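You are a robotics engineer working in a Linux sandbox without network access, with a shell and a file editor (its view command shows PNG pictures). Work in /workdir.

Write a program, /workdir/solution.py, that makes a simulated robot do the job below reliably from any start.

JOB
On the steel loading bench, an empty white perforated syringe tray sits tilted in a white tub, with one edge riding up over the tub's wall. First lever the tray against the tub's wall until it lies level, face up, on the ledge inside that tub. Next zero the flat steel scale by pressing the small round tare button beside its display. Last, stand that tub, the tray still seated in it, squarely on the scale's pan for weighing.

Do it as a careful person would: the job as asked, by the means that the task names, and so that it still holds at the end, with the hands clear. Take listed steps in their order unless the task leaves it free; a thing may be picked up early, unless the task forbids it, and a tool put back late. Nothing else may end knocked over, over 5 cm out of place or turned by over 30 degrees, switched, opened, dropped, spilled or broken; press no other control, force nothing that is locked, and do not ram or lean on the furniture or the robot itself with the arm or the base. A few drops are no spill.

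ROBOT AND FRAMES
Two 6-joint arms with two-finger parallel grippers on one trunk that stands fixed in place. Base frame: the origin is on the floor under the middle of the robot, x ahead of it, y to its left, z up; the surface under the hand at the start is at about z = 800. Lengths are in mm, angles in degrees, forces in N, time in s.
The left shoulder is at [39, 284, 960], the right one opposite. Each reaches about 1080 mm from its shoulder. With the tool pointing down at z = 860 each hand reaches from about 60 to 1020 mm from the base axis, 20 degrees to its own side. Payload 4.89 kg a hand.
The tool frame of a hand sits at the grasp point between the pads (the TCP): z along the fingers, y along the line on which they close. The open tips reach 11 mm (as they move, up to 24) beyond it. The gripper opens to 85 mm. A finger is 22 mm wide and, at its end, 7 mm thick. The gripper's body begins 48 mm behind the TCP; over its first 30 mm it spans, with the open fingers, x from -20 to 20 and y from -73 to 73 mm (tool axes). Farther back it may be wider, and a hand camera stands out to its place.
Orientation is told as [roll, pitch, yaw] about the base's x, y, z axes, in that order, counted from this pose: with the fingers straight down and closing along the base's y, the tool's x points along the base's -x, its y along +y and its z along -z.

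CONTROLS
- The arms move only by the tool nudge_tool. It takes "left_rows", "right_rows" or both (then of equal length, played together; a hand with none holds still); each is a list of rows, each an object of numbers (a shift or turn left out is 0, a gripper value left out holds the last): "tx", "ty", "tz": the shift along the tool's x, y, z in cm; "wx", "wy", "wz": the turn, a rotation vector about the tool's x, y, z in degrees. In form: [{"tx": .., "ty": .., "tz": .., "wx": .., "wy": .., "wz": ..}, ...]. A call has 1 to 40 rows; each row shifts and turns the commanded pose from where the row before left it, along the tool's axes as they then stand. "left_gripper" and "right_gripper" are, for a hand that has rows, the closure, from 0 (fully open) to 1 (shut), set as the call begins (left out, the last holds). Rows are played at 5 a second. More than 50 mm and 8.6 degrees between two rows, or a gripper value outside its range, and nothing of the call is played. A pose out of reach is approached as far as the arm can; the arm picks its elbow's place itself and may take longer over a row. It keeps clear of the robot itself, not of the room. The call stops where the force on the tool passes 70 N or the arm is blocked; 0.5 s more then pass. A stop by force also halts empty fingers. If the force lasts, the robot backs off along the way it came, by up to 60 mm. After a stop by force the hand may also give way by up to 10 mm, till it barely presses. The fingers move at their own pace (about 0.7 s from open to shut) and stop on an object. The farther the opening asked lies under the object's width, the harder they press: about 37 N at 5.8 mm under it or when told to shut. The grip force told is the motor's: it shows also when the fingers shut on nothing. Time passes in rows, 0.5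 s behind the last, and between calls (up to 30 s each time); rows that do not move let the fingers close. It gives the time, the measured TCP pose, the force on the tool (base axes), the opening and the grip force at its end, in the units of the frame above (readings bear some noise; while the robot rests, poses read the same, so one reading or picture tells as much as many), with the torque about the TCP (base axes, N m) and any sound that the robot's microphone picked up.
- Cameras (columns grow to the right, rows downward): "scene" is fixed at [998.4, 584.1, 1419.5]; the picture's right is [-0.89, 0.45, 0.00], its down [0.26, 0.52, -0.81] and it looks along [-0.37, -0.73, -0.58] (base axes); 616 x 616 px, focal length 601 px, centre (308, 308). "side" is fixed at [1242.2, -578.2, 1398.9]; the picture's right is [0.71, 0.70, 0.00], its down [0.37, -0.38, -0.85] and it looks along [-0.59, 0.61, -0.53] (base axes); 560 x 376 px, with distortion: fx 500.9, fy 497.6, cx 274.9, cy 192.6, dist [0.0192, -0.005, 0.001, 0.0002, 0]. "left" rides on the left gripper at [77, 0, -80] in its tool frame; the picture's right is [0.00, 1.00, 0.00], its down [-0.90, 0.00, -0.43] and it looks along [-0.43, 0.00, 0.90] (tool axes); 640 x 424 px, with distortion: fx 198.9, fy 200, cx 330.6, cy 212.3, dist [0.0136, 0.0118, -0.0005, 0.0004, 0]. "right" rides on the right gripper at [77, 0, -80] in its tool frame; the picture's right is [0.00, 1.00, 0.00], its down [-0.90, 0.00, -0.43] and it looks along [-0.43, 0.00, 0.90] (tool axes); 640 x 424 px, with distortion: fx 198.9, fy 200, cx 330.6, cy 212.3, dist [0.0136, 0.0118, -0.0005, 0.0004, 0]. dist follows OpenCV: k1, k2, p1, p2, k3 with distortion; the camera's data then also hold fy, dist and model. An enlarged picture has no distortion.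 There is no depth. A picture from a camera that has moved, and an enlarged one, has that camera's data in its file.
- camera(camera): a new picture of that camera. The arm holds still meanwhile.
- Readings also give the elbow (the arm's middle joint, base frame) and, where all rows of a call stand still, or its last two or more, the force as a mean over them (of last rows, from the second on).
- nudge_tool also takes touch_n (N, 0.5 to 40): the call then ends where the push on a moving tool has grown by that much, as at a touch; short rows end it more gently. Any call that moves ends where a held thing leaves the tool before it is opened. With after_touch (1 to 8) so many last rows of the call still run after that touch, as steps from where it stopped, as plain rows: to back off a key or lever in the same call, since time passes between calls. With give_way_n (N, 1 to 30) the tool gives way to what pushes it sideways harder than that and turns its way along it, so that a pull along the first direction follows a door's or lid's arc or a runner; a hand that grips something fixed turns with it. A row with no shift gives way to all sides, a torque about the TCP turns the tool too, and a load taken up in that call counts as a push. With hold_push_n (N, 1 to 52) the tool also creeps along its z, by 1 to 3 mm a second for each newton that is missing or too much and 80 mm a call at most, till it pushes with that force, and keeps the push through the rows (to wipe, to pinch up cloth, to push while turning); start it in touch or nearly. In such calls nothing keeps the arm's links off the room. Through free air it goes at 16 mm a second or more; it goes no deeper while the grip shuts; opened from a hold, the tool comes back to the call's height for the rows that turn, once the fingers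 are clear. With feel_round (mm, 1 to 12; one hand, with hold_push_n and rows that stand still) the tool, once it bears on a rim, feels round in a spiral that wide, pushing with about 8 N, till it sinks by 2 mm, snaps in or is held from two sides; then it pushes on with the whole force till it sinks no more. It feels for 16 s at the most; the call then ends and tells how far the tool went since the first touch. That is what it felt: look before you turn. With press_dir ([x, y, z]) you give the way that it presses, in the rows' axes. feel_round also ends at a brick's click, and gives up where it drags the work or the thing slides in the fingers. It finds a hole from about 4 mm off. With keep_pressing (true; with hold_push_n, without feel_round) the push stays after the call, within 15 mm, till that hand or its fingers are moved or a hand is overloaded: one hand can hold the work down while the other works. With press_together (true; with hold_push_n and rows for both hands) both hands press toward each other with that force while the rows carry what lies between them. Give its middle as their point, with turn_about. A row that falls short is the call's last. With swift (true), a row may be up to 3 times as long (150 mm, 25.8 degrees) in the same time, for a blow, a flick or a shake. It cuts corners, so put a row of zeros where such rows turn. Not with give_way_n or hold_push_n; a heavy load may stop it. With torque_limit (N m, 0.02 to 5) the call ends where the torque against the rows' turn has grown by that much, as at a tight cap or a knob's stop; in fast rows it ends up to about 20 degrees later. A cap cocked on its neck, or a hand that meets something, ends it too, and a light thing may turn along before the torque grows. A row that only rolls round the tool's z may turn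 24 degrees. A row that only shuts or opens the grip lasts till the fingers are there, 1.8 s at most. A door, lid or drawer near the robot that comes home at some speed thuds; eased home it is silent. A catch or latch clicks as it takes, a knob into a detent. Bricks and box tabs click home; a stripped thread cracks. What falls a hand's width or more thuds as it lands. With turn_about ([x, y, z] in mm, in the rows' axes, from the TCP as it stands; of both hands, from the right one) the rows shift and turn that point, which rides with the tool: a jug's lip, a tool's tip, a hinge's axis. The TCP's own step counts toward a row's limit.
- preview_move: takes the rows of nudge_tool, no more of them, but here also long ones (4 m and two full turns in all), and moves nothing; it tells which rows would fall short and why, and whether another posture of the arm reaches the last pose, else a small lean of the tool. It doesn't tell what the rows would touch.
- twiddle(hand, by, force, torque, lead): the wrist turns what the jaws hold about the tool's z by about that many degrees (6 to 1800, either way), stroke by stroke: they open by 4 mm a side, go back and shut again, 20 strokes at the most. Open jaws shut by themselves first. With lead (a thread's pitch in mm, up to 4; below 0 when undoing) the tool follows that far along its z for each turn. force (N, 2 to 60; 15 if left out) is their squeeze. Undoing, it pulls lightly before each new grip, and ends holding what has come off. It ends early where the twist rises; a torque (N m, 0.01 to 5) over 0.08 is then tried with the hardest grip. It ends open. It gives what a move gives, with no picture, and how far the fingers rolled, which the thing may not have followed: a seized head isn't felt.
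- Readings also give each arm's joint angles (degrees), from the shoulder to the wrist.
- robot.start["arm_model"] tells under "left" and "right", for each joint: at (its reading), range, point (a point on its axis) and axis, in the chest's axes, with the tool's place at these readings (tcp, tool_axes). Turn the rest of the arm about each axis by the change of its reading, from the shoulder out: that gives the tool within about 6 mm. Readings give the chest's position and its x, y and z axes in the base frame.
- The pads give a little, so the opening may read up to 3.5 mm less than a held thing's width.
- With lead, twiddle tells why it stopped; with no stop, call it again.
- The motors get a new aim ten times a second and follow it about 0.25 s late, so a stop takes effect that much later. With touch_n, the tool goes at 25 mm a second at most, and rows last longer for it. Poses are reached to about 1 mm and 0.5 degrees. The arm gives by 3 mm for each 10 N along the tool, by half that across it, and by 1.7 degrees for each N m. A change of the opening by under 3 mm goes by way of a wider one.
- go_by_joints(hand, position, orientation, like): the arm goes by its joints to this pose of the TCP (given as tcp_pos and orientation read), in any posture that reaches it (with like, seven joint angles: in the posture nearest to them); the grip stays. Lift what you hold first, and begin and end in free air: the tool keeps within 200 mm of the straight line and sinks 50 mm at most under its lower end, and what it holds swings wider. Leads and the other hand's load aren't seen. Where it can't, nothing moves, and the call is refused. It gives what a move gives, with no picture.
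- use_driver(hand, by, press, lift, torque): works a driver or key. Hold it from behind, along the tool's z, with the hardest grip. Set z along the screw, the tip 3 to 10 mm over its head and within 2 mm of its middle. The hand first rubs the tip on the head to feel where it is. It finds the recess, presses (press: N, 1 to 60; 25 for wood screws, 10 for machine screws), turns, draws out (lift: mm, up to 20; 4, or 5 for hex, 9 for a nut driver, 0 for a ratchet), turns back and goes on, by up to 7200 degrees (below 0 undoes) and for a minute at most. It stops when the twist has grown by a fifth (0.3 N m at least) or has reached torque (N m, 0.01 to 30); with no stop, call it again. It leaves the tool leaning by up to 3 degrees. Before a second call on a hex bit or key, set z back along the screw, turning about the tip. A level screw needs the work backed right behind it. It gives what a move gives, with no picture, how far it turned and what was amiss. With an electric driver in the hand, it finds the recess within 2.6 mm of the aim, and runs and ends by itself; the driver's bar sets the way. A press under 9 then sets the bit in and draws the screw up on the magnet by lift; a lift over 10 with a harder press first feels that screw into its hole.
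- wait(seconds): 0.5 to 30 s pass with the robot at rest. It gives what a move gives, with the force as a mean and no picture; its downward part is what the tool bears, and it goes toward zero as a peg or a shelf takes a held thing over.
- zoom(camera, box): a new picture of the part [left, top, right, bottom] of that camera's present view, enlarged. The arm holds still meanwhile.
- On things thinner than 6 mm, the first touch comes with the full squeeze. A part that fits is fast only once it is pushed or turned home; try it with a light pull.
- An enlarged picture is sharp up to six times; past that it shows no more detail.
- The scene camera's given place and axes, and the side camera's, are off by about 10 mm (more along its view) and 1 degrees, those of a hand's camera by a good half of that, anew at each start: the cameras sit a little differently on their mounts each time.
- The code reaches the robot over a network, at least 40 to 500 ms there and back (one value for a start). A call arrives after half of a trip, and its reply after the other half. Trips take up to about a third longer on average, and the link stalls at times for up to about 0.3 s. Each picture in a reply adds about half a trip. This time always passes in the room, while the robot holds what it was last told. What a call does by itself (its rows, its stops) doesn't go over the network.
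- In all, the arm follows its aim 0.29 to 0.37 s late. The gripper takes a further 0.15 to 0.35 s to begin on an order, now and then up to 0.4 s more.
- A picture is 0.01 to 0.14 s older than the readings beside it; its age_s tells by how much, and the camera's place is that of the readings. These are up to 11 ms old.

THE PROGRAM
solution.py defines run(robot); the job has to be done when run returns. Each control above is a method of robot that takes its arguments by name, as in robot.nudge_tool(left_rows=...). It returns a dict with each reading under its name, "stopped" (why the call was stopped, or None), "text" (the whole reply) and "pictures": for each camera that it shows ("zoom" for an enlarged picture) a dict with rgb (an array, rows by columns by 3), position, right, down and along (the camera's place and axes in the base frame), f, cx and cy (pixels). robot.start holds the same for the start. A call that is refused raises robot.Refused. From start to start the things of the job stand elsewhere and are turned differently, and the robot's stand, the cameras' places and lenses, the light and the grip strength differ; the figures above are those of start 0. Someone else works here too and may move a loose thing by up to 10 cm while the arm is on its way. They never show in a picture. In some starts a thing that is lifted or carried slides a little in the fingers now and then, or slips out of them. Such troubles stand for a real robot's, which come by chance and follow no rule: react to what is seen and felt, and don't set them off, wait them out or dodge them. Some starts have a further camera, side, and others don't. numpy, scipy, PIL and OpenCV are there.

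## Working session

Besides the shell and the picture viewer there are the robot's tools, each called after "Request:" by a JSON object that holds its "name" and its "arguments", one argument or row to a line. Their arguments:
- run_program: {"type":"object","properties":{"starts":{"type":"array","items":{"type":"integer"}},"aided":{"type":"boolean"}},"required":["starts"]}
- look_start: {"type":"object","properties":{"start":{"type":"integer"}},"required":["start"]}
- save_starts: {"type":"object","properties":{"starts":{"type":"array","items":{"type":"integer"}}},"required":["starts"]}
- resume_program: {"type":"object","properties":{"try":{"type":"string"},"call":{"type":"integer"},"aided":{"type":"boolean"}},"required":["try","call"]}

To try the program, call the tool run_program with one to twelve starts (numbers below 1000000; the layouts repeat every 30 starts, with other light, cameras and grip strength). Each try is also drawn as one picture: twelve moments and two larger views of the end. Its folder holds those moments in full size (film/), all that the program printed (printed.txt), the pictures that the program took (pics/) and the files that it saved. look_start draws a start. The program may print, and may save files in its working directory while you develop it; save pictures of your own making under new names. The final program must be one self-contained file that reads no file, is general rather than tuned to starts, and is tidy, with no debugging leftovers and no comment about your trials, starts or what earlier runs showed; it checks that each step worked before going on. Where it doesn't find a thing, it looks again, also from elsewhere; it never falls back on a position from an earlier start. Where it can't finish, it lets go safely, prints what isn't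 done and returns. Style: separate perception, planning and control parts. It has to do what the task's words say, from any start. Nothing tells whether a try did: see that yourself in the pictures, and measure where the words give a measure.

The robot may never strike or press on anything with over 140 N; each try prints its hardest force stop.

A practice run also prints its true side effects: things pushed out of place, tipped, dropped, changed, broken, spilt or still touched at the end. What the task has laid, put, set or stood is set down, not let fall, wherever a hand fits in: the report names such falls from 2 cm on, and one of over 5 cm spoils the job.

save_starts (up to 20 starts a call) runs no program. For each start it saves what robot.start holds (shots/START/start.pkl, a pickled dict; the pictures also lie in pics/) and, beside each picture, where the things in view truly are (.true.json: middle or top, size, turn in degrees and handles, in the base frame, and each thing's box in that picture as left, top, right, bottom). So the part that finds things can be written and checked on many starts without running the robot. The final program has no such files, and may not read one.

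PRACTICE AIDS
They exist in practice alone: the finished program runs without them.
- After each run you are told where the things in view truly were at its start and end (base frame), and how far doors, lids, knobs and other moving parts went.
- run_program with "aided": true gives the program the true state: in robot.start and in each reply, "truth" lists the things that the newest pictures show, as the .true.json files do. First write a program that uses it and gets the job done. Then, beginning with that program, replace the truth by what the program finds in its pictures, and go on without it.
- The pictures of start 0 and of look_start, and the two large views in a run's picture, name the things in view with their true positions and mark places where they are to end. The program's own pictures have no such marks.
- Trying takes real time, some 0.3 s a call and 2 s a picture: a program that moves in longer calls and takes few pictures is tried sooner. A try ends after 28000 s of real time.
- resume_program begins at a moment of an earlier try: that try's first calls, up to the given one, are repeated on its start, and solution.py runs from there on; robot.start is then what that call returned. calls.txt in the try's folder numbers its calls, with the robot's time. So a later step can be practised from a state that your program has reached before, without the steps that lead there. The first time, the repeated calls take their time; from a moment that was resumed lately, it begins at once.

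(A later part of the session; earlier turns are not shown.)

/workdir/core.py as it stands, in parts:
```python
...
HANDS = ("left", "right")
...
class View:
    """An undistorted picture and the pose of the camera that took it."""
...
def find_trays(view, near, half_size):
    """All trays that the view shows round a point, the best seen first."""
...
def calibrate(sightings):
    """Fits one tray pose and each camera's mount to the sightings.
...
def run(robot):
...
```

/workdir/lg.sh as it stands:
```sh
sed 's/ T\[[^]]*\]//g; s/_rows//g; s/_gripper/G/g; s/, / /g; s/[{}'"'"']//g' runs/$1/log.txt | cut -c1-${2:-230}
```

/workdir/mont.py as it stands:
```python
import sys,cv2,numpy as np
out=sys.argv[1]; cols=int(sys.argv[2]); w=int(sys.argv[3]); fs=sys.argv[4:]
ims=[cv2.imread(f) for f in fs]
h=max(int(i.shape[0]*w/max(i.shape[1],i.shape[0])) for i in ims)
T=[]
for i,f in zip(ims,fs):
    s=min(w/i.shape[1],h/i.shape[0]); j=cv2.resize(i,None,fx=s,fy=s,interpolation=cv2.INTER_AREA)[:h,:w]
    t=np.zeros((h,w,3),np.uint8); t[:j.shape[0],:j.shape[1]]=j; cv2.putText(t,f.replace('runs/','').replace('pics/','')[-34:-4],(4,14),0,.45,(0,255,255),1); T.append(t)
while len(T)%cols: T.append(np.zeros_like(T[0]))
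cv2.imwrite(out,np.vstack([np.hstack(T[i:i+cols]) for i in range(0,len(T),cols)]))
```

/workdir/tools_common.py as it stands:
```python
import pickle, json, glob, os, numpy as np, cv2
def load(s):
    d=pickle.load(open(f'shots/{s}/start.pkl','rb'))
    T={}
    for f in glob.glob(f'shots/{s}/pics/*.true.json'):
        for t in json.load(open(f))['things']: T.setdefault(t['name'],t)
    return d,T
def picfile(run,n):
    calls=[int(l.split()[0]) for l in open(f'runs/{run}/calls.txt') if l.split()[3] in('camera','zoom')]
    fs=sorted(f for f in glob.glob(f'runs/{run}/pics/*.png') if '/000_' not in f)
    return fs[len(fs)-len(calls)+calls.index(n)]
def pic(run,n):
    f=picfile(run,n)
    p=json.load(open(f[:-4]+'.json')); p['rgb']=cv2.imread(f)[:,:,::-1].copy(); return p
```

Request:
{"name": "run_program", "arguments": {
  "starts": [10,11,12,13,14,15,16],
  "aided": true
}}

```text
start 10: the program ran to its end; ended at 391 s after 213 calls; force stops 0; side effects: none; picture: runs/021_start10/film.png
truly, at the start (base frame, mm): empty syringe tray middle [368.0, -134.0, 900.0], turned 1.0 degrees; seat of tub A438 top [457.0, -132.0, 866.0], turned 1.0 degrees; tare button middle [693.0, 142.0, 819.0], slid to -0.0 (shut 0.0, open 2.0); empty syringe tub middle [457.0, -132.0, 848.0], turned 1.0 degrees; kitchen scale pan top [837.0, 220.0, 818.0], turned -90.0 degrees; sponge middle [509.0, 250.0, 816.0]; bench scale middle [819.0, 220.0, 809.0], turned -90.0 degrees; ink pad middle [784.0, 440.0, 808.0], turned -90.0 degrees; magnifying glass middle [514.0, 445.0, 809.0], turned -85.0 degrees; batch card middle [629.0, 470.0, 800.0], turned -86.0 degrees; spray bottle middle [929.0, 420.0, 935.0], turned -70.0 degrees; rubber stamp middle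 [769.0, 570.0, 839.0], turned -90.0 degrees; marker cap middle [822.0, -87.0, 808.0], turned 8.0 degrees; felt marker middle [815.0, -34.0, 808.0], turned 8.0 degrees; cap middle [899.0, 600.0, 929.0], turned -90.0 degrees
truly, at the end (base frame, mm): empty syringe tray middle [836.0, 221.0, 893.0], turned 0.0 degrees; seat of tub A438 top [836.0, 221.0, 884.0], turned 0.0 degrees; tare button middle [693.0, 142.0, 819.0], slid to -0.0 (shut 0.0, open 2.0); empty syringe tub middle [836.0, 221.0, 866.0], turned 0.0 degrees; kitchen scale pan top [837.0, 220.0, 818.0], turned -90.0 degrees; tip cap middle [577.0, -583.0, 808.0], turned -87.0 degrees; magnifying glass middle [514.0, 445.0, 809.0], turned -85.0 degrees; tip cap middle [577.0, -611.0, 808.0], turned -92.0 degrees; tip cap middle [577.0, -648.0, 808.0], turned -88.0 degrees; tip cap middle [578.0, -674.0, 808.0], turned -94.0 degrees; sound sample syringe middle [611.0, -582.0, 809.0], turned -87.0 degrees; sound sample syringe middle [611.0, -612.0, 809.0], turned -92.0 degrees; steel sample dish middle [610.0, -630.0, 811.0], turned -90.0 degrees; sound sample syringe middle [611.0, -647.0, 809.0], turned -88.0 degrees; cracked sample syringe middle [611.0, -677.0, 809.0], turned -94.0 degrees; batch card middle [629.0, 470.0, 800.0], turned -86.0 degrees
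truly, parts that move: tare button slides from 0 (shut) to 2 (open) mm: -0 at the start, -0 to 1.6 on the way, -0 at the end
The tray is seated, the scale is zeroed and the tub stands on its pan.

start 11: the program ran to its end; ended at 148 s after 79 calls; force stops 0; side effects: none; picture: runs/021_start11/film.png
truly, at the start (base frame, mm): empty syringe tray middle [487.0, -57.0, 900.0], turned -1.0 degrees; seat of tub A438 top [576.0, -59.0, 866.0], turned -1.0 degrees; tare button middle [844.0, 86.0, 819.0], slid to -0.0 (shut 0.0, open 2.0); empty syringe tub middle [576.0, -59.0, 848.0], turned -1.0 degrees; kitchen scale pan top [988.0, 164.0, 818.0], turned -90.0 degrees; sponge middle [660.0, 194.0, 816.0]; magnifying glass middle [665.0, 389.0, 809.0], turned -85.0 degrees
truly, at the end (base frame, mm): empty syringe tray middle [987.0, 163.0, 893.0], turned 0.0 degrees; seat of tub A438 top [988.0, 163.0, 884.0], turned 0.0 degrees; tare button middle [844.0, 86.0, 819.0], slid to -0.0 (shut 0.0, open 2.0); empty syringe tub middle [988.0, 163.0, 866.0], turned 0.0 degrees; kitchen scale pan top [988.0, 164.0, 818.0], turned -90.0 degrees; tip cap middle [677.0, -583.0, 808.0], turned -87.0 degrees; tip cap middle [677.0, -611.0, 808.0], turned -92.0 degrees; tip cap middle [677.0, -648.0, 808.0], turned -88.0 degrees; tip cap middle [678.0, -674.0, 808.0], turned -94.0 degrees; sound sample syringe middle [711.0, -582.0, 809.0], turned -87.0 degrees; sound sample syringe middle [711.0, -612.0, 809.0], turned -92.0 degrees; steel sample dish middle [710.0, -630.0, 811.0], turned -90.0 degrees; sound sample syringe middle [711.0, -647.0, 809.0], turned -88.0 degrees; magnifying glass middle [665.0, 389.0, 809.0], turned -85.0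 degrees
truly, parts that move: tare button slides from 0 (shut) to 2 (open) mm: -0 at the start, -0 to 1.6 on the way, -0 at the end; spray bottle trigger turns from 0 (shut) to 20 (open) degrees: -0 at the start, -0 to -0 on the way, -0 at the end
The tray is seated, the scale is zeroed and the tub stands on its pan.

start 12: the program ran to its end; ended at 188 s after 113 calls; force stops 0; side effects: none; picture: runs/021_start12/film.png
truly, at the start (base frame, mm): empty syringe tray middle [500.0, -230.0, 900.0], turned 58.0 degrees; seat of tub A438 top [547.0, -154.0, 866.0], turned 58.0 degrees; tare button middle [844.0, 92.0, 819.0], slid to -0.0 (shut 0.0, open 2.0); empty syringe tub middle [547.0, -154.0, 848.0], turned 58.0 degrees; kitchen scale pan top [988.0, 170.0, 818.0], turned -90.0 degrees; sponge middle [660.0, 200.0, 816.0]; magnifying glass middle [665.0, 395.0, 809.0], turned -85.0 degrees; batch card middle [780.0, 420.0, 800.0], turned -86.0 degrees
truly, at the end (base frame, mm): empty syringe tray middle [988.0, 172.0, 893.0], turned 0.0 degrees; seat of tub A438 top [990.0, 173.0, 884.0], turned 0.0 degrees; tare button middle [844.0, 92.0, 819.0], slid to -0.0 (shut 0.0, open 2.0); empty syringe tub middle [990.0, 173.0, 866.0], turned 0.0 degrees; kitchen scale pan top [988.0, 170.0, 818.0], turned -90.0 degrees; tip cap middle [677.0, -611.0, 808.0], turned -92.0 degrees; sound sample syringe middle [711.0, -582.0, 809.0], turned -87.0 degrees; sound sample syringe middle [711.0, -612.0, 809.0], turned -92.0 degrees; steel sample dish middle [710.0, -630.0, 811.0], turned -90.0 degrees; sound sample syringe middle [711.0, -647.0, 809.0], turned -88.0 degrees
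truly, parts that move: tare button slides from 0 (shut) to 2 (open) mm: -0 at the start, -0 to 1.5 on the way, -0 at the end; spray bottle trigger turns from 0 (shut) to 20 (open) degrees: -0 at the start, -0 to -0 on the way, -0 at the end
The tray is seated, the scale is zeroed and the tub stands on its pan.

start 13: the program ran to its end; ended at 387 s after 231 calls; force stops 0; side effects: none; picture: runs/021_start13/film.png
truly, at the start (base frame, mm): empty syringe tray middle [593.0, -223.0, 900.0], turned 173.0 degrees; seat of tub A438 top [505.0, -213.0, 866.0], turned 173.0 degrees; tare button middle [770.0, 142.0, 819.0], slid to -0.0 (shut 0.0, open 2.0); empty syringe tub middle [505.0, -213.0, 848.0], turned 173.0 degrees; kitchen scale pan top [914.0, 220.0, 818.0], turned -90.0 degrees; sponge middle [586.0, 250.0, 816.0]
truly, at the end (base frame, mm): empty syringe tray middle [913.0, 223.0, 893.0], turned -180.0 degrees; seat of tub A438 top [911.0, 221.0, 884.0], turned -180.0 degrees; tare button middle [770.0, 142.0, 819.0], slid to -0.0 (shut 0.0, open 2.0); empty syringe tub middle [911.0, 221.0, 866.0], turned -180.0 degrees; kitchen scale pan top [914.0, 220.0, 818.0], turned -90.0 degrees; tip cap middle [577.0, -584.0, 808.0], turned -87.0 degrees; tip cap middle [577.0, -611.0, 808.0], turned -92.0 degrees; tip cap middle [577.0, -648.0, 808.0], turned -88.0 degrees; tip cap middle [577.0, -675.0, 808.0], turned -94.0 degrees; sound sample syringe middle [611.0, -582.0, 809.0], turned -87.0 degrees; sound sample syringe middle [611.0, -612.0, 809.0], turned -92.0 degrees; steel sample dish middle [610.0, -630.0, 811.0], turned -90.0 degrees; sound sample syringe middle [611.0, -647.0, 809.0], turned -88.0 degrees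; cracked sample syringe middle [611.0, -677.0, 809.0], turned -94.0 degrees; magnifying glass middle [591.0, 445.0, 809.0], turned -85.0 degrees; wiping cloth middle [628.0, 668.0, 801.0], its own corners [[525.0, 768.0, 803.0], [526.0, 571.0, 801.0], [724.0, 571.0, 801.0], [723.0, 768.0, 802.0]], 100% lying open
truly, parts that move: tare button slides from 0 (shut) to 2 (open) mm: -0 at the start, -0 to 1.6 on the way, -0 at the end; spray bottle trigger turns from 0 (shut) to 20 (open) degrees: -0 at the start, -0 to -0 on the way, -0 at the end
The tray is seated, the scale is zeroed and the tub stands on its pan.

start 14: the program ran to its end; ended at 235 s after 118 calls; force stops 0; side effects: none; picture: runs/021_start14/film.png
truly, at the start (base frame, mm): empty syringe tray middle [614.0, -183.0, 900.0], turned -66.0 degrees; seat of tub A438 top [651.0, -264.0, 866.0], turned -66.0 degrees; tare button middle [746.0, 92.0, 819.0], slid to -0.0 (shut 0.0, open 2.0); empty syringe tub middle [651.0, -264.0, 848.0], turned -66.0 degrees; kitchen scale pan top [890.0, 170.0, 818.0], turned -90.0 degrees; sponge middle [562.0, 200.0, 816.0]; magnifying glass middle [567.0, 395.0, 809.0], turned -85.0 degrees; batch card middle [682.0, 420.0, 800.0], turned -86.0 degrees; bench scale middle [872.0, 170.0, 809.0], turned -90.0 degrees
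truly, at the end (base frame, mm): empty syringe tray middle [891.0, 166.0, 893.0], turned 0.0 degrees; seat of tub A438 top [893.0, 167.0, 884.0], turned 0.0 degrees; tare button middle [746.0, 92.0, 819.0], slid to -0.0 (shut 0.0, open 2.0); empty syringe tub middle [893.0, 167.0, 866.0], turned 0.0 degrees; kitchen scale pan top [890.0, 170.0, 818.0], turned -90.0 degrees; magnifying glass middle [567.0, 395.0, 809.0], turned -85.0 degrees; tip cap middle [627.0, -698.0, 808.0], turned -88.0 degrees; sound sample syringe middle [661.0, -632.0, 809.0], turned -87.0 degrees; tip cap middle [627.0, -725.0, 808.0], turned -94.0 degrees; sound sample syringe middle [661.0, -662.0, 809.0], turned -92.0 degrees; steel sample dish middle [660.0, -680.0, 811.0], turned -90.0 degrees; wiping cloth middle [678.0, 618.0, 801.0], its own corners [[575.0, 718.0, 803.0], [576.0, 521.0, 801.0], [774.0, 521.0, 801.0], [773.0, 718.0, 802.0]], 100% lying open; sound sample syringe middle [661.0, -697.0, 809.0], turned -88.0 degrees; cracked sample syringe middle [661.0, -727.0, 809.0], turned -94.0 degrees; batch card middle [682.0, 420.0, 800.0], turned -86.0 degrees
truly, parts that move: tare button slides from 0 (shut) to 2 (open) mm: -0 at the start, -0 to 1.6 on the way, -0 at the end; spray bottle trigger turns from 0 (shut) to 20 (open) degrees: -0 at the start, -0 to -0 on the way, -0 at the end
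The tray is seated, the scale is zeroed and the tub stands on its pan.

start 15: the program ran to its end; ended at 226 s after 124 calls; force stops 0; side effects: none; picture: runs/021_start15/film.png
truly, at the start (base frame, mm): empty syringe tray middle [575.0, -253.0, 900.0], turned 150.0 degrees; seat of tub A438 top [498.0, -209.0, 866.0], turned 150.0 degrees; tare button middle [794.0, 0.0, 819.0], slid to -0.0 (shut 0.0, open 2.0); empty syringe tub middle [498.0, -209.0, 848.0], turned 150.0 degrees; kitchen scale pan top [938.0, 78.0, 818.0], turned -90.0 degrees; sponge middle [610.0, 108.0, 816.0]; magnifying glass middle [615.0, 303.0, 809.0], turned -85.0 degrees; batch card middle [730.0, 328.0, 800.0], turned -86.0 degrees; ink pad middle [885.0, 298.0, 808.0], turned -90.0 degrees; spray bottle trigger middle [1018.0, 312.0, 1025.0], turned to -0.0 degrees (shut 0.0, open 20.0); sound sample syringe middle [661.0, -682.0, 809.0], turned -87.0 degrees; tip cap middle [627.0, -684.0, 808.0], turned -87.0 degrees; bench scale middle [920.0, 78.0, 809.0], turned -90.0 degrees
truly, at the end (base frame, mm): empty syringe tray middle [939.0, 80.0, 893.0], turned -180.0 degrees; seat of tub A438 top [936.0, 79.0, 884.0], turned -180.0 degrees; tare button middle [794.0, 0.0, 819.0], slid to -0.0 (shut 0.0, open 2.0); empty syringe tub middle [936.0, 79.0, 866.0], turned -180.0 degrees; kitchen scale pan top [938.0, 78.0, 818.0], turned -90.0 degrees; tip cap middle [627.0, -711.0, 808.0], turned -92.0 degrees; wiping cloth middle [678.0, 568.0, 801.0], its own corners [[575.0, 668.0, 803.0], [576.0, 471.0, 801.0], [774.0, 471.0, 801.0], [773.0, 668.0, 802.0]], 100% lying open; sound sample syringe middle [661.0, -682.0, 809.0], turned -87.0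 degrees; tip cap middle [627.0, -748.0, 808.0], turned -88.0 degrees; sound sample syringe middle [661.0, -712.0, 809.0], turned -92.0 degrees; steel sample dish middle [660.0, -730.0, 811.0], turned -90.0 degrees; tip cap middle [627.0, -775.0, 808.0], turned -94.0 degrees; sound sample syringe middle [661.0, -747.0, 809.0], turned -88.0 degrees
truly, parts that move: tare button slides from 0 (shut) to 2 (open) mm: -0 at the start, -0 to 1.5 on the way, -0 at the end; spray bottle trigger turns from 0 (shut) to 20 (open) degrees: -0 at the start, -0 to -0 on the way, -0 at the end
The tray is seated, the scale is zeroed and the tub stands on its pan.

start 16: the program ran to its end; ended at 198 s after 112 calls; force stops 0; side effects: sponge was pushed out of place; picture: runs/021_start16/film.png
truly, at the start (base frame, mm): empty syringe tray middle [580.0, -32.0, 900.0], turned -131.0 degrees; seat of tub A438 top [522.0, -99.0, 866.0], turned -131.0 degrees; tare button middle [768.0, 92.0, 819.0], slid to -0.0 (shut 0.0, open 2.0); empty syringe tub middle [522.0, -99.0, 848.0], turned -131.0 degrees; kitchen scale pan top [912.0, 170.0, 818.0], turned -90.0 degrees; sponge middle [584.0, 200.0, 816.0]; magnifying glass middle [589.0, 395.0, 809.0], turned -85.0 degrees; batch card middle [704.0, 420.0, 800.0], turned -86.0 degrees; marker cap middle [822.0, -137.0, 808.0], turned 8.0 degrees; felt marker middle [815.0, -84.0, 808.0], turned 8.0 degrees
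truly, at the end (base frame, mm): empty syringe tray middle [912.0, 173.0, 893.0], turned -180.0 degrees; seat of tub A438 top [909.0, 173.0, 884.0], turned -180.0 degrees; tare button middle [768.0, 92.0, 819.0], slid to -0.0 (shut 0.0, open 2.0); empty syringe tub middle [909.0, 173.0, 866.0], turned -180.0 degrees; kitchen scale pan top [912.0, 170.0, 818.0], turned -90.0 degrees; tip cap middle [577.0, -634.0, 808.0], turned -87.0 degrees; tip cap middle [577.0, -661.0, 808.0], turned -92.0 degrees; tip cap middle [577.0, -698.0, 808.0], turned -88.0 degrees; wiping cloth middle [628.0, 618.0, 801.0], its own corners [[525.0, 718.0, 803.0], [526.0, 521.0, 801.0], [724.0, 521.0, 801.0], [723.0, 718.0, 802.0]], 100% lying open; tip cap middle [577.0, -725.0, 808.0], turned -94.0 degrees; steel sample dish middle [610.0, -680.0, 811.0], turned -90.0 degrees; sound sample syringe middle [611.0, -697.0, 809.0], turned -88.0 degrees; magnifying glass middle [589.0, 395.0, 809.0], turned -85.0 degrees; cracked sample syringe middle [611.0, -727.0, 809.0], turned -94.0 degrees
truly, parts that move: tare button slides from 0 (shut) to 2 (open) mm: -0 at the start, -0 to 1.5 on the way, -0 at the end; spray bottle trigger turns from 0 (shut) to 20 (open) degrees: -0 at the start, -0 to -0 on the way, -0 at the end
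The tray is seated, the scale is zeroed and the tub stands on its pan.
```

```bash
cd /workdir && python3 summ.py 021
```

```text
021_start10 1:457,-132,848,1,0 | LEVER | 33:STOP row 18 (left hand): touch EXTRA {'heard': 'click'} | 33:click | PRESS | 50:457,-133,894,1,0 | 53:497,-16,893,1,0 | 56:538,101,893,0,0 | SLID | 59:538,105,895,1,0 | 62:579,221,896,0,0 | FAULT ('left', 'right') | 63:click | 63:584,216,876,-2,4 | 63:OTHER sponge ([509.0, 250.0, 816.0], None, None) ([507.0, 253.0, 816.0], None, None) | 64:584,221,876,-2,4 | 64:OTHER sponge ([507.0, 253.0, 816.0], None, None) ([504.0, 257.0, 816.0], None, None) | SLID | 66:OTHER sponge ([504.0, 257.0, 816.0], None, None) ([501.0, 257.0, 816.0], None, None) | 67:STOP row 5 (left hand): touch EXTRA {'heard': 'click'} | 67:click | 67:OTHER sponge ([501.0, 257.0, 816.0], None, None) ([481.0, 257.0, 816.0], None, None) | 68:OTHER sponge ([481.0, 257.0, 816.0], None, None) ([473.0, 256.0, 816.0], None, None) | 69:587,220,875,-2,4 | CARRY | 75:noscale | 77:noscale | 79:noscale | 87:STOP row 8 (left hand): touch | 90:585,219,891,-2,0 | SLID | 93:584,220,894,-2,0 | 100:711,219,894,0,0 | 103:837,219,896,0,1 | 105:838,220,874,0,1 | 106:STOP row 12 (left hand): touch | 106:837,219,867,0,0 | CARRY | 122:837,216,866,0,0 | 125:838,214,894,0,0 | SLID | 128:837,219,894,0,0 | 131:708,220,894,0,0 | 134:578,222,894,0,0 | 138:537,105,894,0,0 | 141:496,-12,893,0,0 | 144:455,-130,893,1,0 | 146:STOP row 6 (left hand): touch | 146:456,-130,882,0,0 | 147:455,-130,850,0,0 | 148:STOP row 6 (left hand): touch | CARRY | 166:STOP row 18 (left hand): touch EXTRA {'heard': 'click'} | 166:click | PRESS | 177:STOP row 7 (left hand): touch | 178:454,-134,848,0,0 | 180:454,-133,887,0,1 | SLID | 183:454,-130,894,0,0 | 186:496,-13,895,0,0 | 189:536,103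,895,0,0 | 192:577,220,895,0,0 | 196:707,220,895,0,0 | 199:838,222,896,0,1 | 201:837,221,876,-1,1 | 202:STOP row 16 (left hand): touch | 202:837,220,867,0,0 | CARRY The tray is seated, the scale is zeroed and the tub stands on its pan.

021_start11 1:576,-59,848,-1,0 | LEVER | 33:STOP row 18 (left hand): touch EXTRA {'heard': 'click'} | 33:click | PRESS | 50:577,-58,894,-1,0 | 53:628,16,894,-1,0 | 56:679,90,894,0,0 | 59:730,164,894,0,0 | 63:860,165,894,0,0 | 66:990,165,894,0,0 | FAULT ('left', 'right') | 67:988,163,866,0,0 | CARRY The tray is seated, the scale is zeroed and the tub stands on its pan.

021_start12 1:547,-154,848,58,0 | LEVER | 33:STOP row 18 (left hand): touch EXTRA {'heard': 'click'} | 33:click | PRESS | 47:STOP row 8 (right hand): touch | 50:544,-152,891,58,1 | SLID | 53:547,-154,895,58,0 | 56:608,-47,891,39,1 | SLID | 59:608,-45,895,39,0 | 62:671,63,895,19,0 | FAULT ('left', 'right') | 63:668,63,863,19,9 | 63:OTHER sponge ([660.0, 200.0, 816.0], None, None) ([662.0, 216.0, 816.0], None, None) | 64:STOP row 4 (left hand): the held thing left the tool | 64:OTHER sponge ([662.0, 216.0, 816.0], None, None) ([664.0, 219.0, 822.0], None, None) | 65:672,50,848,17,0 | 65:OTHER sponge ([664.0, 219.0, 822.0], None, None) ([661.0, 221.0, 816.0], None, None) | CARRY | 80:STOP row 8 (right hand): touch | 83:672,50,891,17,1 | SLID | 86:672,49,894,18,0 | 89:701,110,894,9,0 | 92:729,172,895,0,0 | 96:860,173,894,1,0 | 99:989,173,894,0,0 | 101:990,173,873,0,0 | 102:STOP row 13 (left hand): touch | 102:990,174,866,0,0 | CARRY The tray is seated, the scale is zeroed and the tub stands on its pan.

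021_start13 1:505,-213,848,173,0 | LEVER | 33:STOP row 20 (left hand): touch EXTRA {'heard': 'click'} | 33:click | PRESS | 50:505,-210,891,174,1 | SLID | 53:503,-212,895,174,1 | 56:540,-104,895,176,1 | 59:577,3,892,177,1 | SLID | 62:576,4,895,177,0 | 65:613,112,895,178,0 | 68:649,221,893,180,1 | 72:780,221,894,180,1 | FAULT ('left', 'right') | 73:click | 73:778,216,867,180,1 | CARRY | 82:noscale | 84:noscale | 86:noscale | 94:STOP row 8 (left hand): touch | 95:779,219,868,180,1 | 97:779,219,892,180,0 | SLID | 100:775,217,895,180,1 | 104:776,220,895,-180,1 | 106:noscale | 108:910,220,895,-180,1 | 110:909,220,874,-180,1 | 111:STOP row 15 (left hand): touch | 111:908,219,866,-180,0 | CARRY | 127:STOP row 8 (left hand): touch | 130:908,221,891,-180,1 | SLID | 133:905,222,896,-180,1 | 136:777,219,896,180,1 | 139:651,219,897,180,1 | 143:612,110,896,-180,1 | 146:574,2,896,-179,1 | 149:538,-105,895,-179,1 | 152:501,-214,895,180,1 | 154:501,-213,875,-180,1 | 155:STOP row 33 (left hand): touch | 155:501,-213,850,-180,1 | CARRY | 173:STOP row 18 (left hand): touch EXTRA {'heard': 'click'} | 173:click | PRESS | 187:498,-211,895,-180,0 | 190:535,-105,894,-180,1 | 193:573,3,894,-180,1 | 196:611,110,896,-180,2 | SLID | 200:614,112,894,-180,0 | 204:653,219,893,-180,1 | 209:783,219,892,180,0 | SLID | 213:782,219,895,-180,0 | 217:911,221,894,-179,0 | 219:911,221,875,-180,0 | 220:STOP row 13 (left hand): touch | 220:910,221,867,-180,0 | CARRY The tray is seated, the scale is zeroed and the tub stands on its pan.

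021_start14 1:651,-264,848,-66,0 | LEVER | 33:STOP row 19 (left hand): touch EXTRA {'heard': 'click'} | 33:click | PRESS | 47:STOP row 8 (right hand): touch | 50:652,-264,893,-66,0 | FAULT ['left'] | 51:650,-266,887,-66,2 | 52:650,-267,868,-66,2 | 53:STOP row 34 (right hand): touch | 53:651,-264,849,-66,0 | CARRY | 70:STOP row 8 (right hand): touch | 73:653,-264,892,-66,0 | SLID | 76:652,-266,895,-66,1 | 79:648,-158,895,-50,1 | 82:645,-48,894,-33,1 | 86:640,61,894,-16,1 | 90:634,170,895,1,1 | 95:765,170,894,1,1 | 99:896,171,894,1,1 | SLID | 106:894,168,875,0,0 | 107:STOP row 17 (left hand): touch | 107:893,168,866,0,0 | CARRY The tray is seated, the scale is zeroed and the tub stands on its pan.

021_start15 1:498,-209,848,150,0 | LEVER | 34:STOP row 19 (right hand): touch EXTRA {'heard': 'click'} | 34:click | PRESS | > display_reads_zero  = False | 48:STOP row 8 (right hand): touch | 51:497,-211,890,150,0 | SLID | 54:499,-209,894,150,0 | 57:557,-114,894,160,0 | 60:617,-18,895,170,0 | 63:676,79,892,-180,1 | 65:SCALE_HAS_MOVED | 70:687,76,893,-179,1 | 73:816,79,893,-179,1 | 76:947,83,894,-179,2 | FAULT ['right'] | 77:947,88,881,-178,8 | 78:948,82,871,-179,3 | 79:STOP row 18 (left hand): touch | 79:948,80,866,-179,0 | CARRY | 96:STOP row 8 (left hand): touch | 99:948,78,891,-179,0 | SLID | 102:949,80,894,-179,0 | 105:936,78,895,-180,0 | 108:noscale | 112:937,78,874,-180,0 | 113:STOP row 15 (left hand): touch | 113:936,79,866,-180,0 | CARRY The tray is seated, the scale is zeroed and the tub stands on its pan.

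021_start16 1:522,-99,848,-131,0 | LEVER | 33:STOP row 18 (left hand): touch EXTRA {'heard': 'click'} | 33:click | PRESS | 50:521,-98,894,-131,0 | 53:564,-9,895,-147,0 | 56:606,81,895,-164,0 | 59:648,170,895,180,0 | FAULT ['right'] | 60:649,175,882,-180,5 | 61:STOP row 5 (left hand): touch | 61:650,174,879,-179,4 | 61:OTHER sponge ([584.0, 200.0, 816.0], None, None) ([579.0, 196.0, 817.0], None, None) | 62:STOP row 17 (left hand): touch | 62:648,171,875,-179,2 | 62:OTHER sponge ([579.0, 196.0, 817.0], None, None) ([532.0, 156.0, 816.0], None, None) | 63:OTHER sponge ([532.0, 156.0, 816.0], None, None) ([528.0, 153.0, 816.0], None, None) | CARRY | 70:noscale | 72:noscale | 74:noscale | 81:OTHER sponge ([528.0, 153.0, 816.0], None, None) ([525.0, 151.0, 816.0], None, None) | 82:651,171,873,180,3 | 82:OTHER sponge ([525.0, 151.0, 816.0], None, None) ([523.0, 148.0, 816.0], None, None) | 83:OTHER sponge ([523.0, 148.0, 816.0], None, None) ([516.0, 140.0, 816.0], None, None) | 85:647,169,894,-180,0 | 88:651,170,893,180,1 | SLID | 91:649,173,894,-180,0 | 95:779,173,894,-180,0 | 98:909,173,894,-180,0 | 100:909,173,875,-180,0 | 101:STOP row 13 (right hand): touch | 101:909,173,866,-180,0 | CARRY The tray is seated, the scale is zeroed and the tub stands on its pan.
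```

```bash
cd /workdir && sh lg.sh 021_start15 200 | grep -n -E "calibr|scale|zoom|display" | head -60; python3 - <<'EOF'
from tools_common import *
import subprocess
r='021_start15'
calls=[int(l.split()[0]) for l in open(f'runs/{r}/calls.txt') if l.split()[3] in('camera','zoom')]
print(calls)
subprocess.run(['python3','mont.py','tmp/m15.png','3','520']+[picfile(r,n) for n in calls if n in (30,31,32,38,39,40,41,65,108)][:6])
EOF
```

```text
8:4 zoom right [153 0 502 237] 
10:5 zoom scene [153 211 328 363] 
12:6 zoom side [183 104 304 205] 
16:9 zoom left [166 0 498 251] 
19:11 zoom left [146 0 503 226] 
23:14 zoom right [232 0 571 256] 
26:16 zoom right [88 0 425 257] 
29:18 zoom right [152 0 507 236] 
31:  > calibrate  = ([573.1 -252.7 908.7 y150.1 t11.7] left:[-0.3 -1.8 1.6 y-0.1 t0.2] right:[3.3 3.7 16.5 y0.8 t0.5] scene:[-8.1 -7.4 3.2 y-0.3 t0.5] side:[-1.0 1.5 1.9 y0.1 t0.4])
32:  > calibrate_on_tray  = [573.1 -252.7 908.7 y150.1 t11.7]
34:20 zoom scene [153 211 328 363] 
43:25 zoom right [120 0 521 248] 
48:  > spot_scale  = [938.6 72.9 817.8 y-2.0 t0.0]
50:29 zoom left [229 0 497 239] 
51:  > spot_scale  = [939.0 72.9 817.8 y-2.0 t0.0]
52:  > glance_at_scale (left) = [937.8 77.9 817.8 y0.2 t0.0]
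55:32 zoom right [167 0 556 334] 
56:  > spot_scale  = [938.6 72.3 817.8 y-2.0 t0.0]
57:  > glance_at_scale (right scene side) = [938.1 78.4 817.8 y0.1 t0.0]
58:  > scale_has_moved  = False
65:38 zoom right [224 0 482 252] 
66:  > spot_scale  = [938.6 70.3 817.8 y-2.0 t0.0]
67:  > glance_at_scale (right) = [938.1 78.1 817.8 y0.1 t0.0]
68:39 zoom left [126 277 183 321] 
69:  > display_reads_zero  = False
70:40 zoom scene [379 360 439 421] 
71:  > display_reads_zero  = True
72:  > tare_scale  = None
74:42 zoom right [122 0 523 249] 
79:45 zoom left [0 0 425 332] 
95:52 zoom left [0 0 521 378] 
102:55 zoom left [0 0 503 373] 
109:58 zoom left [0 0 496 373] 
116:61 zoom left [0 0 479 371] 
124:64 zoom left [0 0 500 372] 
127:65 zoom scene [306 316 474 474] 
128:  > spot_scale  = [937.2 89.5 817.8 y6.0 t0.0]
129:  > glance_at_scale (scene side) = [949.2 80.8 817.8 y1.4 t0.0]
130:  > scale_has_moved  = True
133:68 zoom left [0 0 500 372] 
140:71 zoom left [0 0 500 372] 
149:74 zoom left [0 0 498 372] 
175:87 zoom right [224 0 482 250] 
176:  > spot_scale  = [938.8 68.2 817.8 y-2.0 t0.0]
177:  > glance_at_scale (right) = [937.6 78.0 817.8 y-0.0 t0.0]
180:90 zoom left [152 0 511 250] 
186:93 zoom left [0 0 430 329] 
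201:100 zoom left [0 0 525 376] 
208:103 zoom left [0 0 506 372] 
215:106 zoom left [0 0 507 371] 
218:107 zoom scene [306 316 474 473] 
221:  > spot_scale  = None
222:108 zoom side [211 219 339 347] 
223:  > spot_scale  = None
224:  > glance_at_scale (scene side) = None
225:  > scale_has_moved  = False
228:111 zoom left [0 0 507 371] 
246:121 zoom left [228 0 498 242] 
247:  > spot_scale  = [936.6 78.0 817.8 y0.0 t0.0]
248:  > glance_at_scale (left) = [938.0 77.3 817.8 y-0.0 t0.0]
[1, 4, 5, 6, 9, 11, 14, 16, 18, 20, 25, 27, 29, 32, 38, 39, 40, 42, 45, 52, 55, 58, 61, 64, 65, 68, 71, 74, 87, 90, 93, 100, 103, 106, 107, 108, 111, 121, 123]
```

View /workdir/tmp/m15.png

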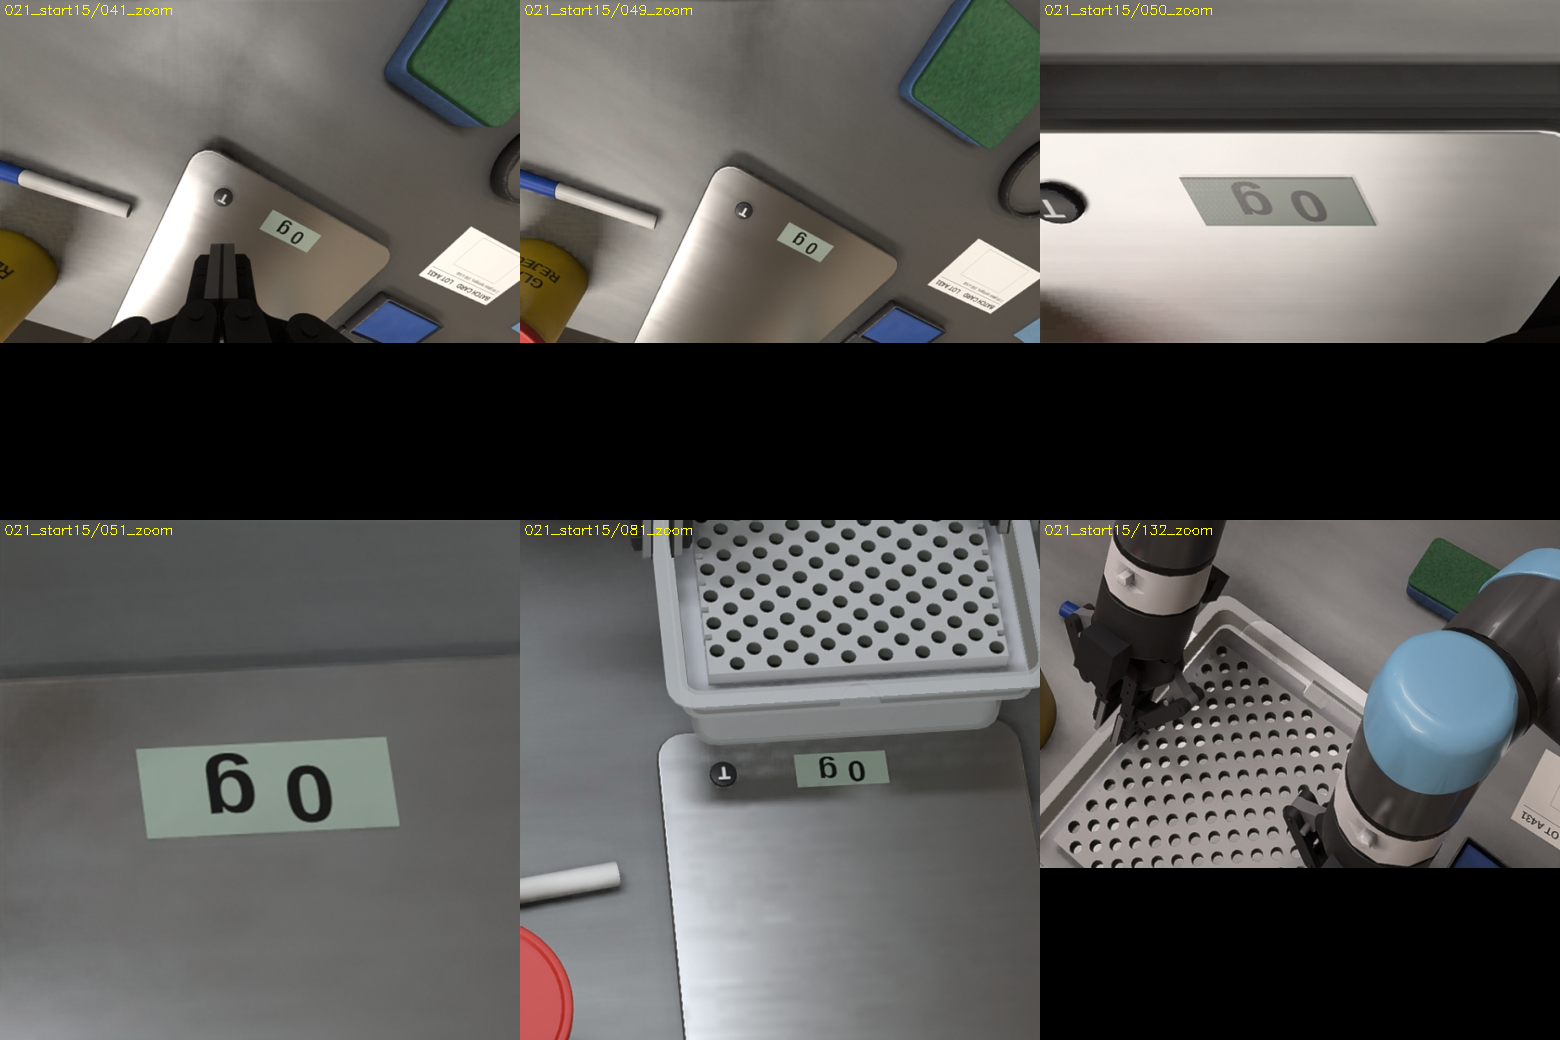

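```bash
cd /workdir && cat > t_bank.py <<'EOF'
"""bank of scale views with recomputed mounts"""
import sys,pickle,os,glob,re
from tools_common import *
from core import *
bank=pickle.load(open('tmp/mounts.pkl','rb')) if os.path.exists('tmp/mounts.pkl') else {}
def zooms(run): return [int(l.split()[0]) for l in open(f'runs/{run}/calls.txt') if l.split()[3]=='zoom']
def truth(run):
    d,T=load(int(run.split('start')[1])%30); return T
if __name__=='__main__':
  for d in sorted(glob.glob('runs/0*')):
    run=d[5:]
    if int(run[:3])<13 or run in bank or not os.path.exists(d+'/calls.txt'): continue
    T=truth(run); near=np.array(T['empty syringe tray']['centre'])+[0,0,9]
    S=[]
    for n in zooms(run)[:8]:
        try: p=pic(run,n)
        except Exception as e: print(run,e); continue
        cam=p.get('camera') or p.get('of')
        if cam is None:
            pos=np.array(p['position'])
            fixed={c:np.array(json.load(open(f'{d}/pics/000_{c}.json'))['position']) for c in('scene','side') if os.path.exists(f'{d}/pics/000_{c}.json')}
            cam=next((c for c,q in fixed.items() if np.linalg.norm(q-pos)<1),None)
            if cam is None:
                k=len([s for s in S if s[0] in HANDS]); cam='left' if k in(1,2) else 'right'
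        S.append((cam,find_trays(View(cam,p,np.eye(4)),near,280.)))
    r=calibrate([s[0] for c,s in S if s]) if any(s for c,s in S) else None
    print(run,[c[0]+str(s[0].count if s else 0) for c,s in S],None if r is None else np.round(r[0][:3,3]-near,1),flush=True)
    bank[run]=None if r is None else r[1]
  pickle.dump(bank,open('tmp/mounts.pkl','wb'))
EOF
cat runs/021_start15/pics/081_zoom.json; time python3 t_bank.py | cut -c1-130
```

```text
{"position": [1612.2, -177.8, 2330.9], "right": [0.0626, 0.998, 0.0], "down": [0.8213, -0.0515, -0.5681], "along": [-0.567, 0.0355, -0.823], "f": 3102.8, "cx": 7.3, "cy": -11.0, "age_s": 0.136}013_start0 ['r160', 's160', 's160', 'l160', 'l139', 'r148', 'r150', 's117'] None
013_start12 ['r160', 's160', 's160', 'l160', 'l160', 'r159', 'r160', 's160'] None
013_start2 ['r160', 's160', 's160', 'l160', 'l156', 'r160', 'r156', 's160'] None
013_start3 ['r152', 's160', 's160', 'l160', 'l147', 'r153', 'r156', 's70'] None
014_start10 ['r159', 's160', 's160', 'l160', 'l147', 'r153', 'r159', 's160'] None
014_start11 ['r160', 's160', 's160', 'l160', 'l156', 'r160', 'r160', 's160'] None
014_start4 ['r160', 's160', 's160', 'l160', 'l155', 'r159', 'r157', 's160'] None
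014_start5 ['r157', 's160', 's159', 'l160', 'l160', 'r158', 'r160', 's160'] [ 1.5 -1.2 -1.9]
014_start6 ['r160', 's160', 's160', 'l160', 'l160', 'r160', 'r160', 's160'] None
014_start7 ['r160', 's160', 's160', 'l160', 'l151', 'r157', 'r151', 's160'] None
014_start8 ['r147', 's160', 's160', 'l151', 'l156', 'r159', 'r160', 's160'] None
014_start9 ['r150', 's160', 's160', 'l155', 'l147', 'r158', 'r160', 's80'] None
015_start2 ['r160', 's160', 's159', 'l160', 'l155', 'r160', 'r156', 's160'] None
016_start1 ['r160', 's158', 's160', 'l160', 'l157', 'r158', 'r160', 's160'] None
016_start13 ['r150', 's160', 's160', 'l157', 'l154', 'r156', 'r160', 's153'] None
016_start14 ['r160', 's160', 's160', 'l160', 'l153', 'r157', 'r152', 's160'] None
016_start15 ['r132', 's160', 's160', 'l157', 'l141', 'r153', 'r159', 's107'] None
016_start16 ['r160', 's160', 's160', 'l160', 'l149', 'r147', 'r154', 's159'] None
016_start17 ['r158', 's160', 's160', 'l160', 'l148', 'r154', 'r158', 's160'] None
016_start18 ['r160', 's160', 's160', 'l160', 'l160', 'r160', 'r160', 's160'] None
016_start19 ['r160', 's160', 's160', 'l160', 'l151', 'r157', 'r151', 's160'] None
016_start20 ['r153', 's160', 's160', 'l160', 'l159', 'r158', 'r160', 's160'] None
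017_start6 [] None
018_start21 ['r160', 's160', 's160', 'l160', 'l160', 'r152', 'r155', 'r158'] [-0.9 -1.4 -0.5]
018_start22 ['r152', 's160', 's160', 'l145', 'l159', 'r154', 'r157', 'r160'] [-0.9  2.6  0.1]
018_start23 ['r156', 's160', 's160', 'l152', 'l158', 'r150', 'r154', 'r159'] [-1.2 -1.8  0.7]
018_start24 ['r150', 's160', 's160', 'l147', 'l159', 'r156', 'r160', 'r160'] [-1.5  0.6 -0.2]
018_start25 ['r153', 's160', 's160', 'l148', 'l153', 'r157', 'r154', 'r160'] [0.7 1.7 0.1]
018_start26 ['r160', 's160', 's160', 'l160', 'l160', 'r158', 'r160', 'r160'] [ 1.3 -0.4 -0.9]
018_start27 ['r158', 's160', 's160', 'l149', 'l152', 'r153', 'r150', 'r160'] [ 1.1  1.3 -0.8]
018_start28 ['r160', 's160', 's160', 'l160', 'l160', 'r159', 'r160', 'r154'] [-0.2 -1.6 -0.8]
018_start29 ['r160', 's160', 's160', 'l145', 'l154', 'r160', 'r156', 'r160'] [ 0.1  1.6 -0.6]
019_start130 ['r160', 's160', 's160', 'l159', 'l160', 'r154', 'r157', 'r160'] [ 2.1 -0.3 -0. ]
019_start161 ['r160', 's160', 's160', 'l160', 'l159', 'r159', 'r160', 'r160'] [ 2.3  0.6 -0. ]
019_start192 ['r160', 's160', 's160', 'l159', 'l159', 'r160', 'r160', 'r160'] [ 1.8  2.2 -1.4]
019_start223 ['r151', 's160', 's160', 'l124', 'l156', 'r154', 'r153', 'r160'] [-1.4 -0.1 -0.4]
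019_start254 ['r160', 's160', 's160', 'l160', 'l160', 'r153', 'r156', 'r155'] [ 0.8 -1.9 -1.1]
019_start285 ['r160', 's160', 's160', 'l153', 'l158', 'r153', 'r160', 'r160'] [-0.8  0.2 -0.3]
020_start12 ['r160', 's160', 's160', 'l159', 'l160', 'r160', 'r158', 'r160'] [ 0.9  2.3 -0.7]
021_start10 ['r160', 's160', 's160', 'l159', 'l160', 'r146', 'r153', 'r159'] [ 2.5 -0.8 -0.8]
021_start11 ['r160', 's160', 's160', 'l160', 'l160', 'r156', 'r160', 'r160'] [ 1.5  0.4 -1. ]
021_start12 ['r160', 's160', 's160', 'l160', 'l160', 'r160', 'r159', 'r160'] [ 1.   2.1 -0.8]
021_start13 ['r157', 's160', 's160', 'l149', 'l151', 'r154', 'r158', 'r160'] [-1.6  0.7  0.8]
021_start14 ['r160', 's160', 's160', 'l160', 'l160', 'r153', 'r157', 'r151'] [ 2.1 -2.3  0.2]
021_start15 ['r158', 's160', 's160', 'l125', 'l158', 'r141', 'r155', 'r159'] [-1.9  0.3 -0.3]
021_start16 ['r160', 's160', 's160', 'l158', 'l160', 'r146', 'r147', 'r154'] [-1.2 -1.5 -0.7]
real	1m39.123s
user	1m49.296s
sys	0m5.325s
```

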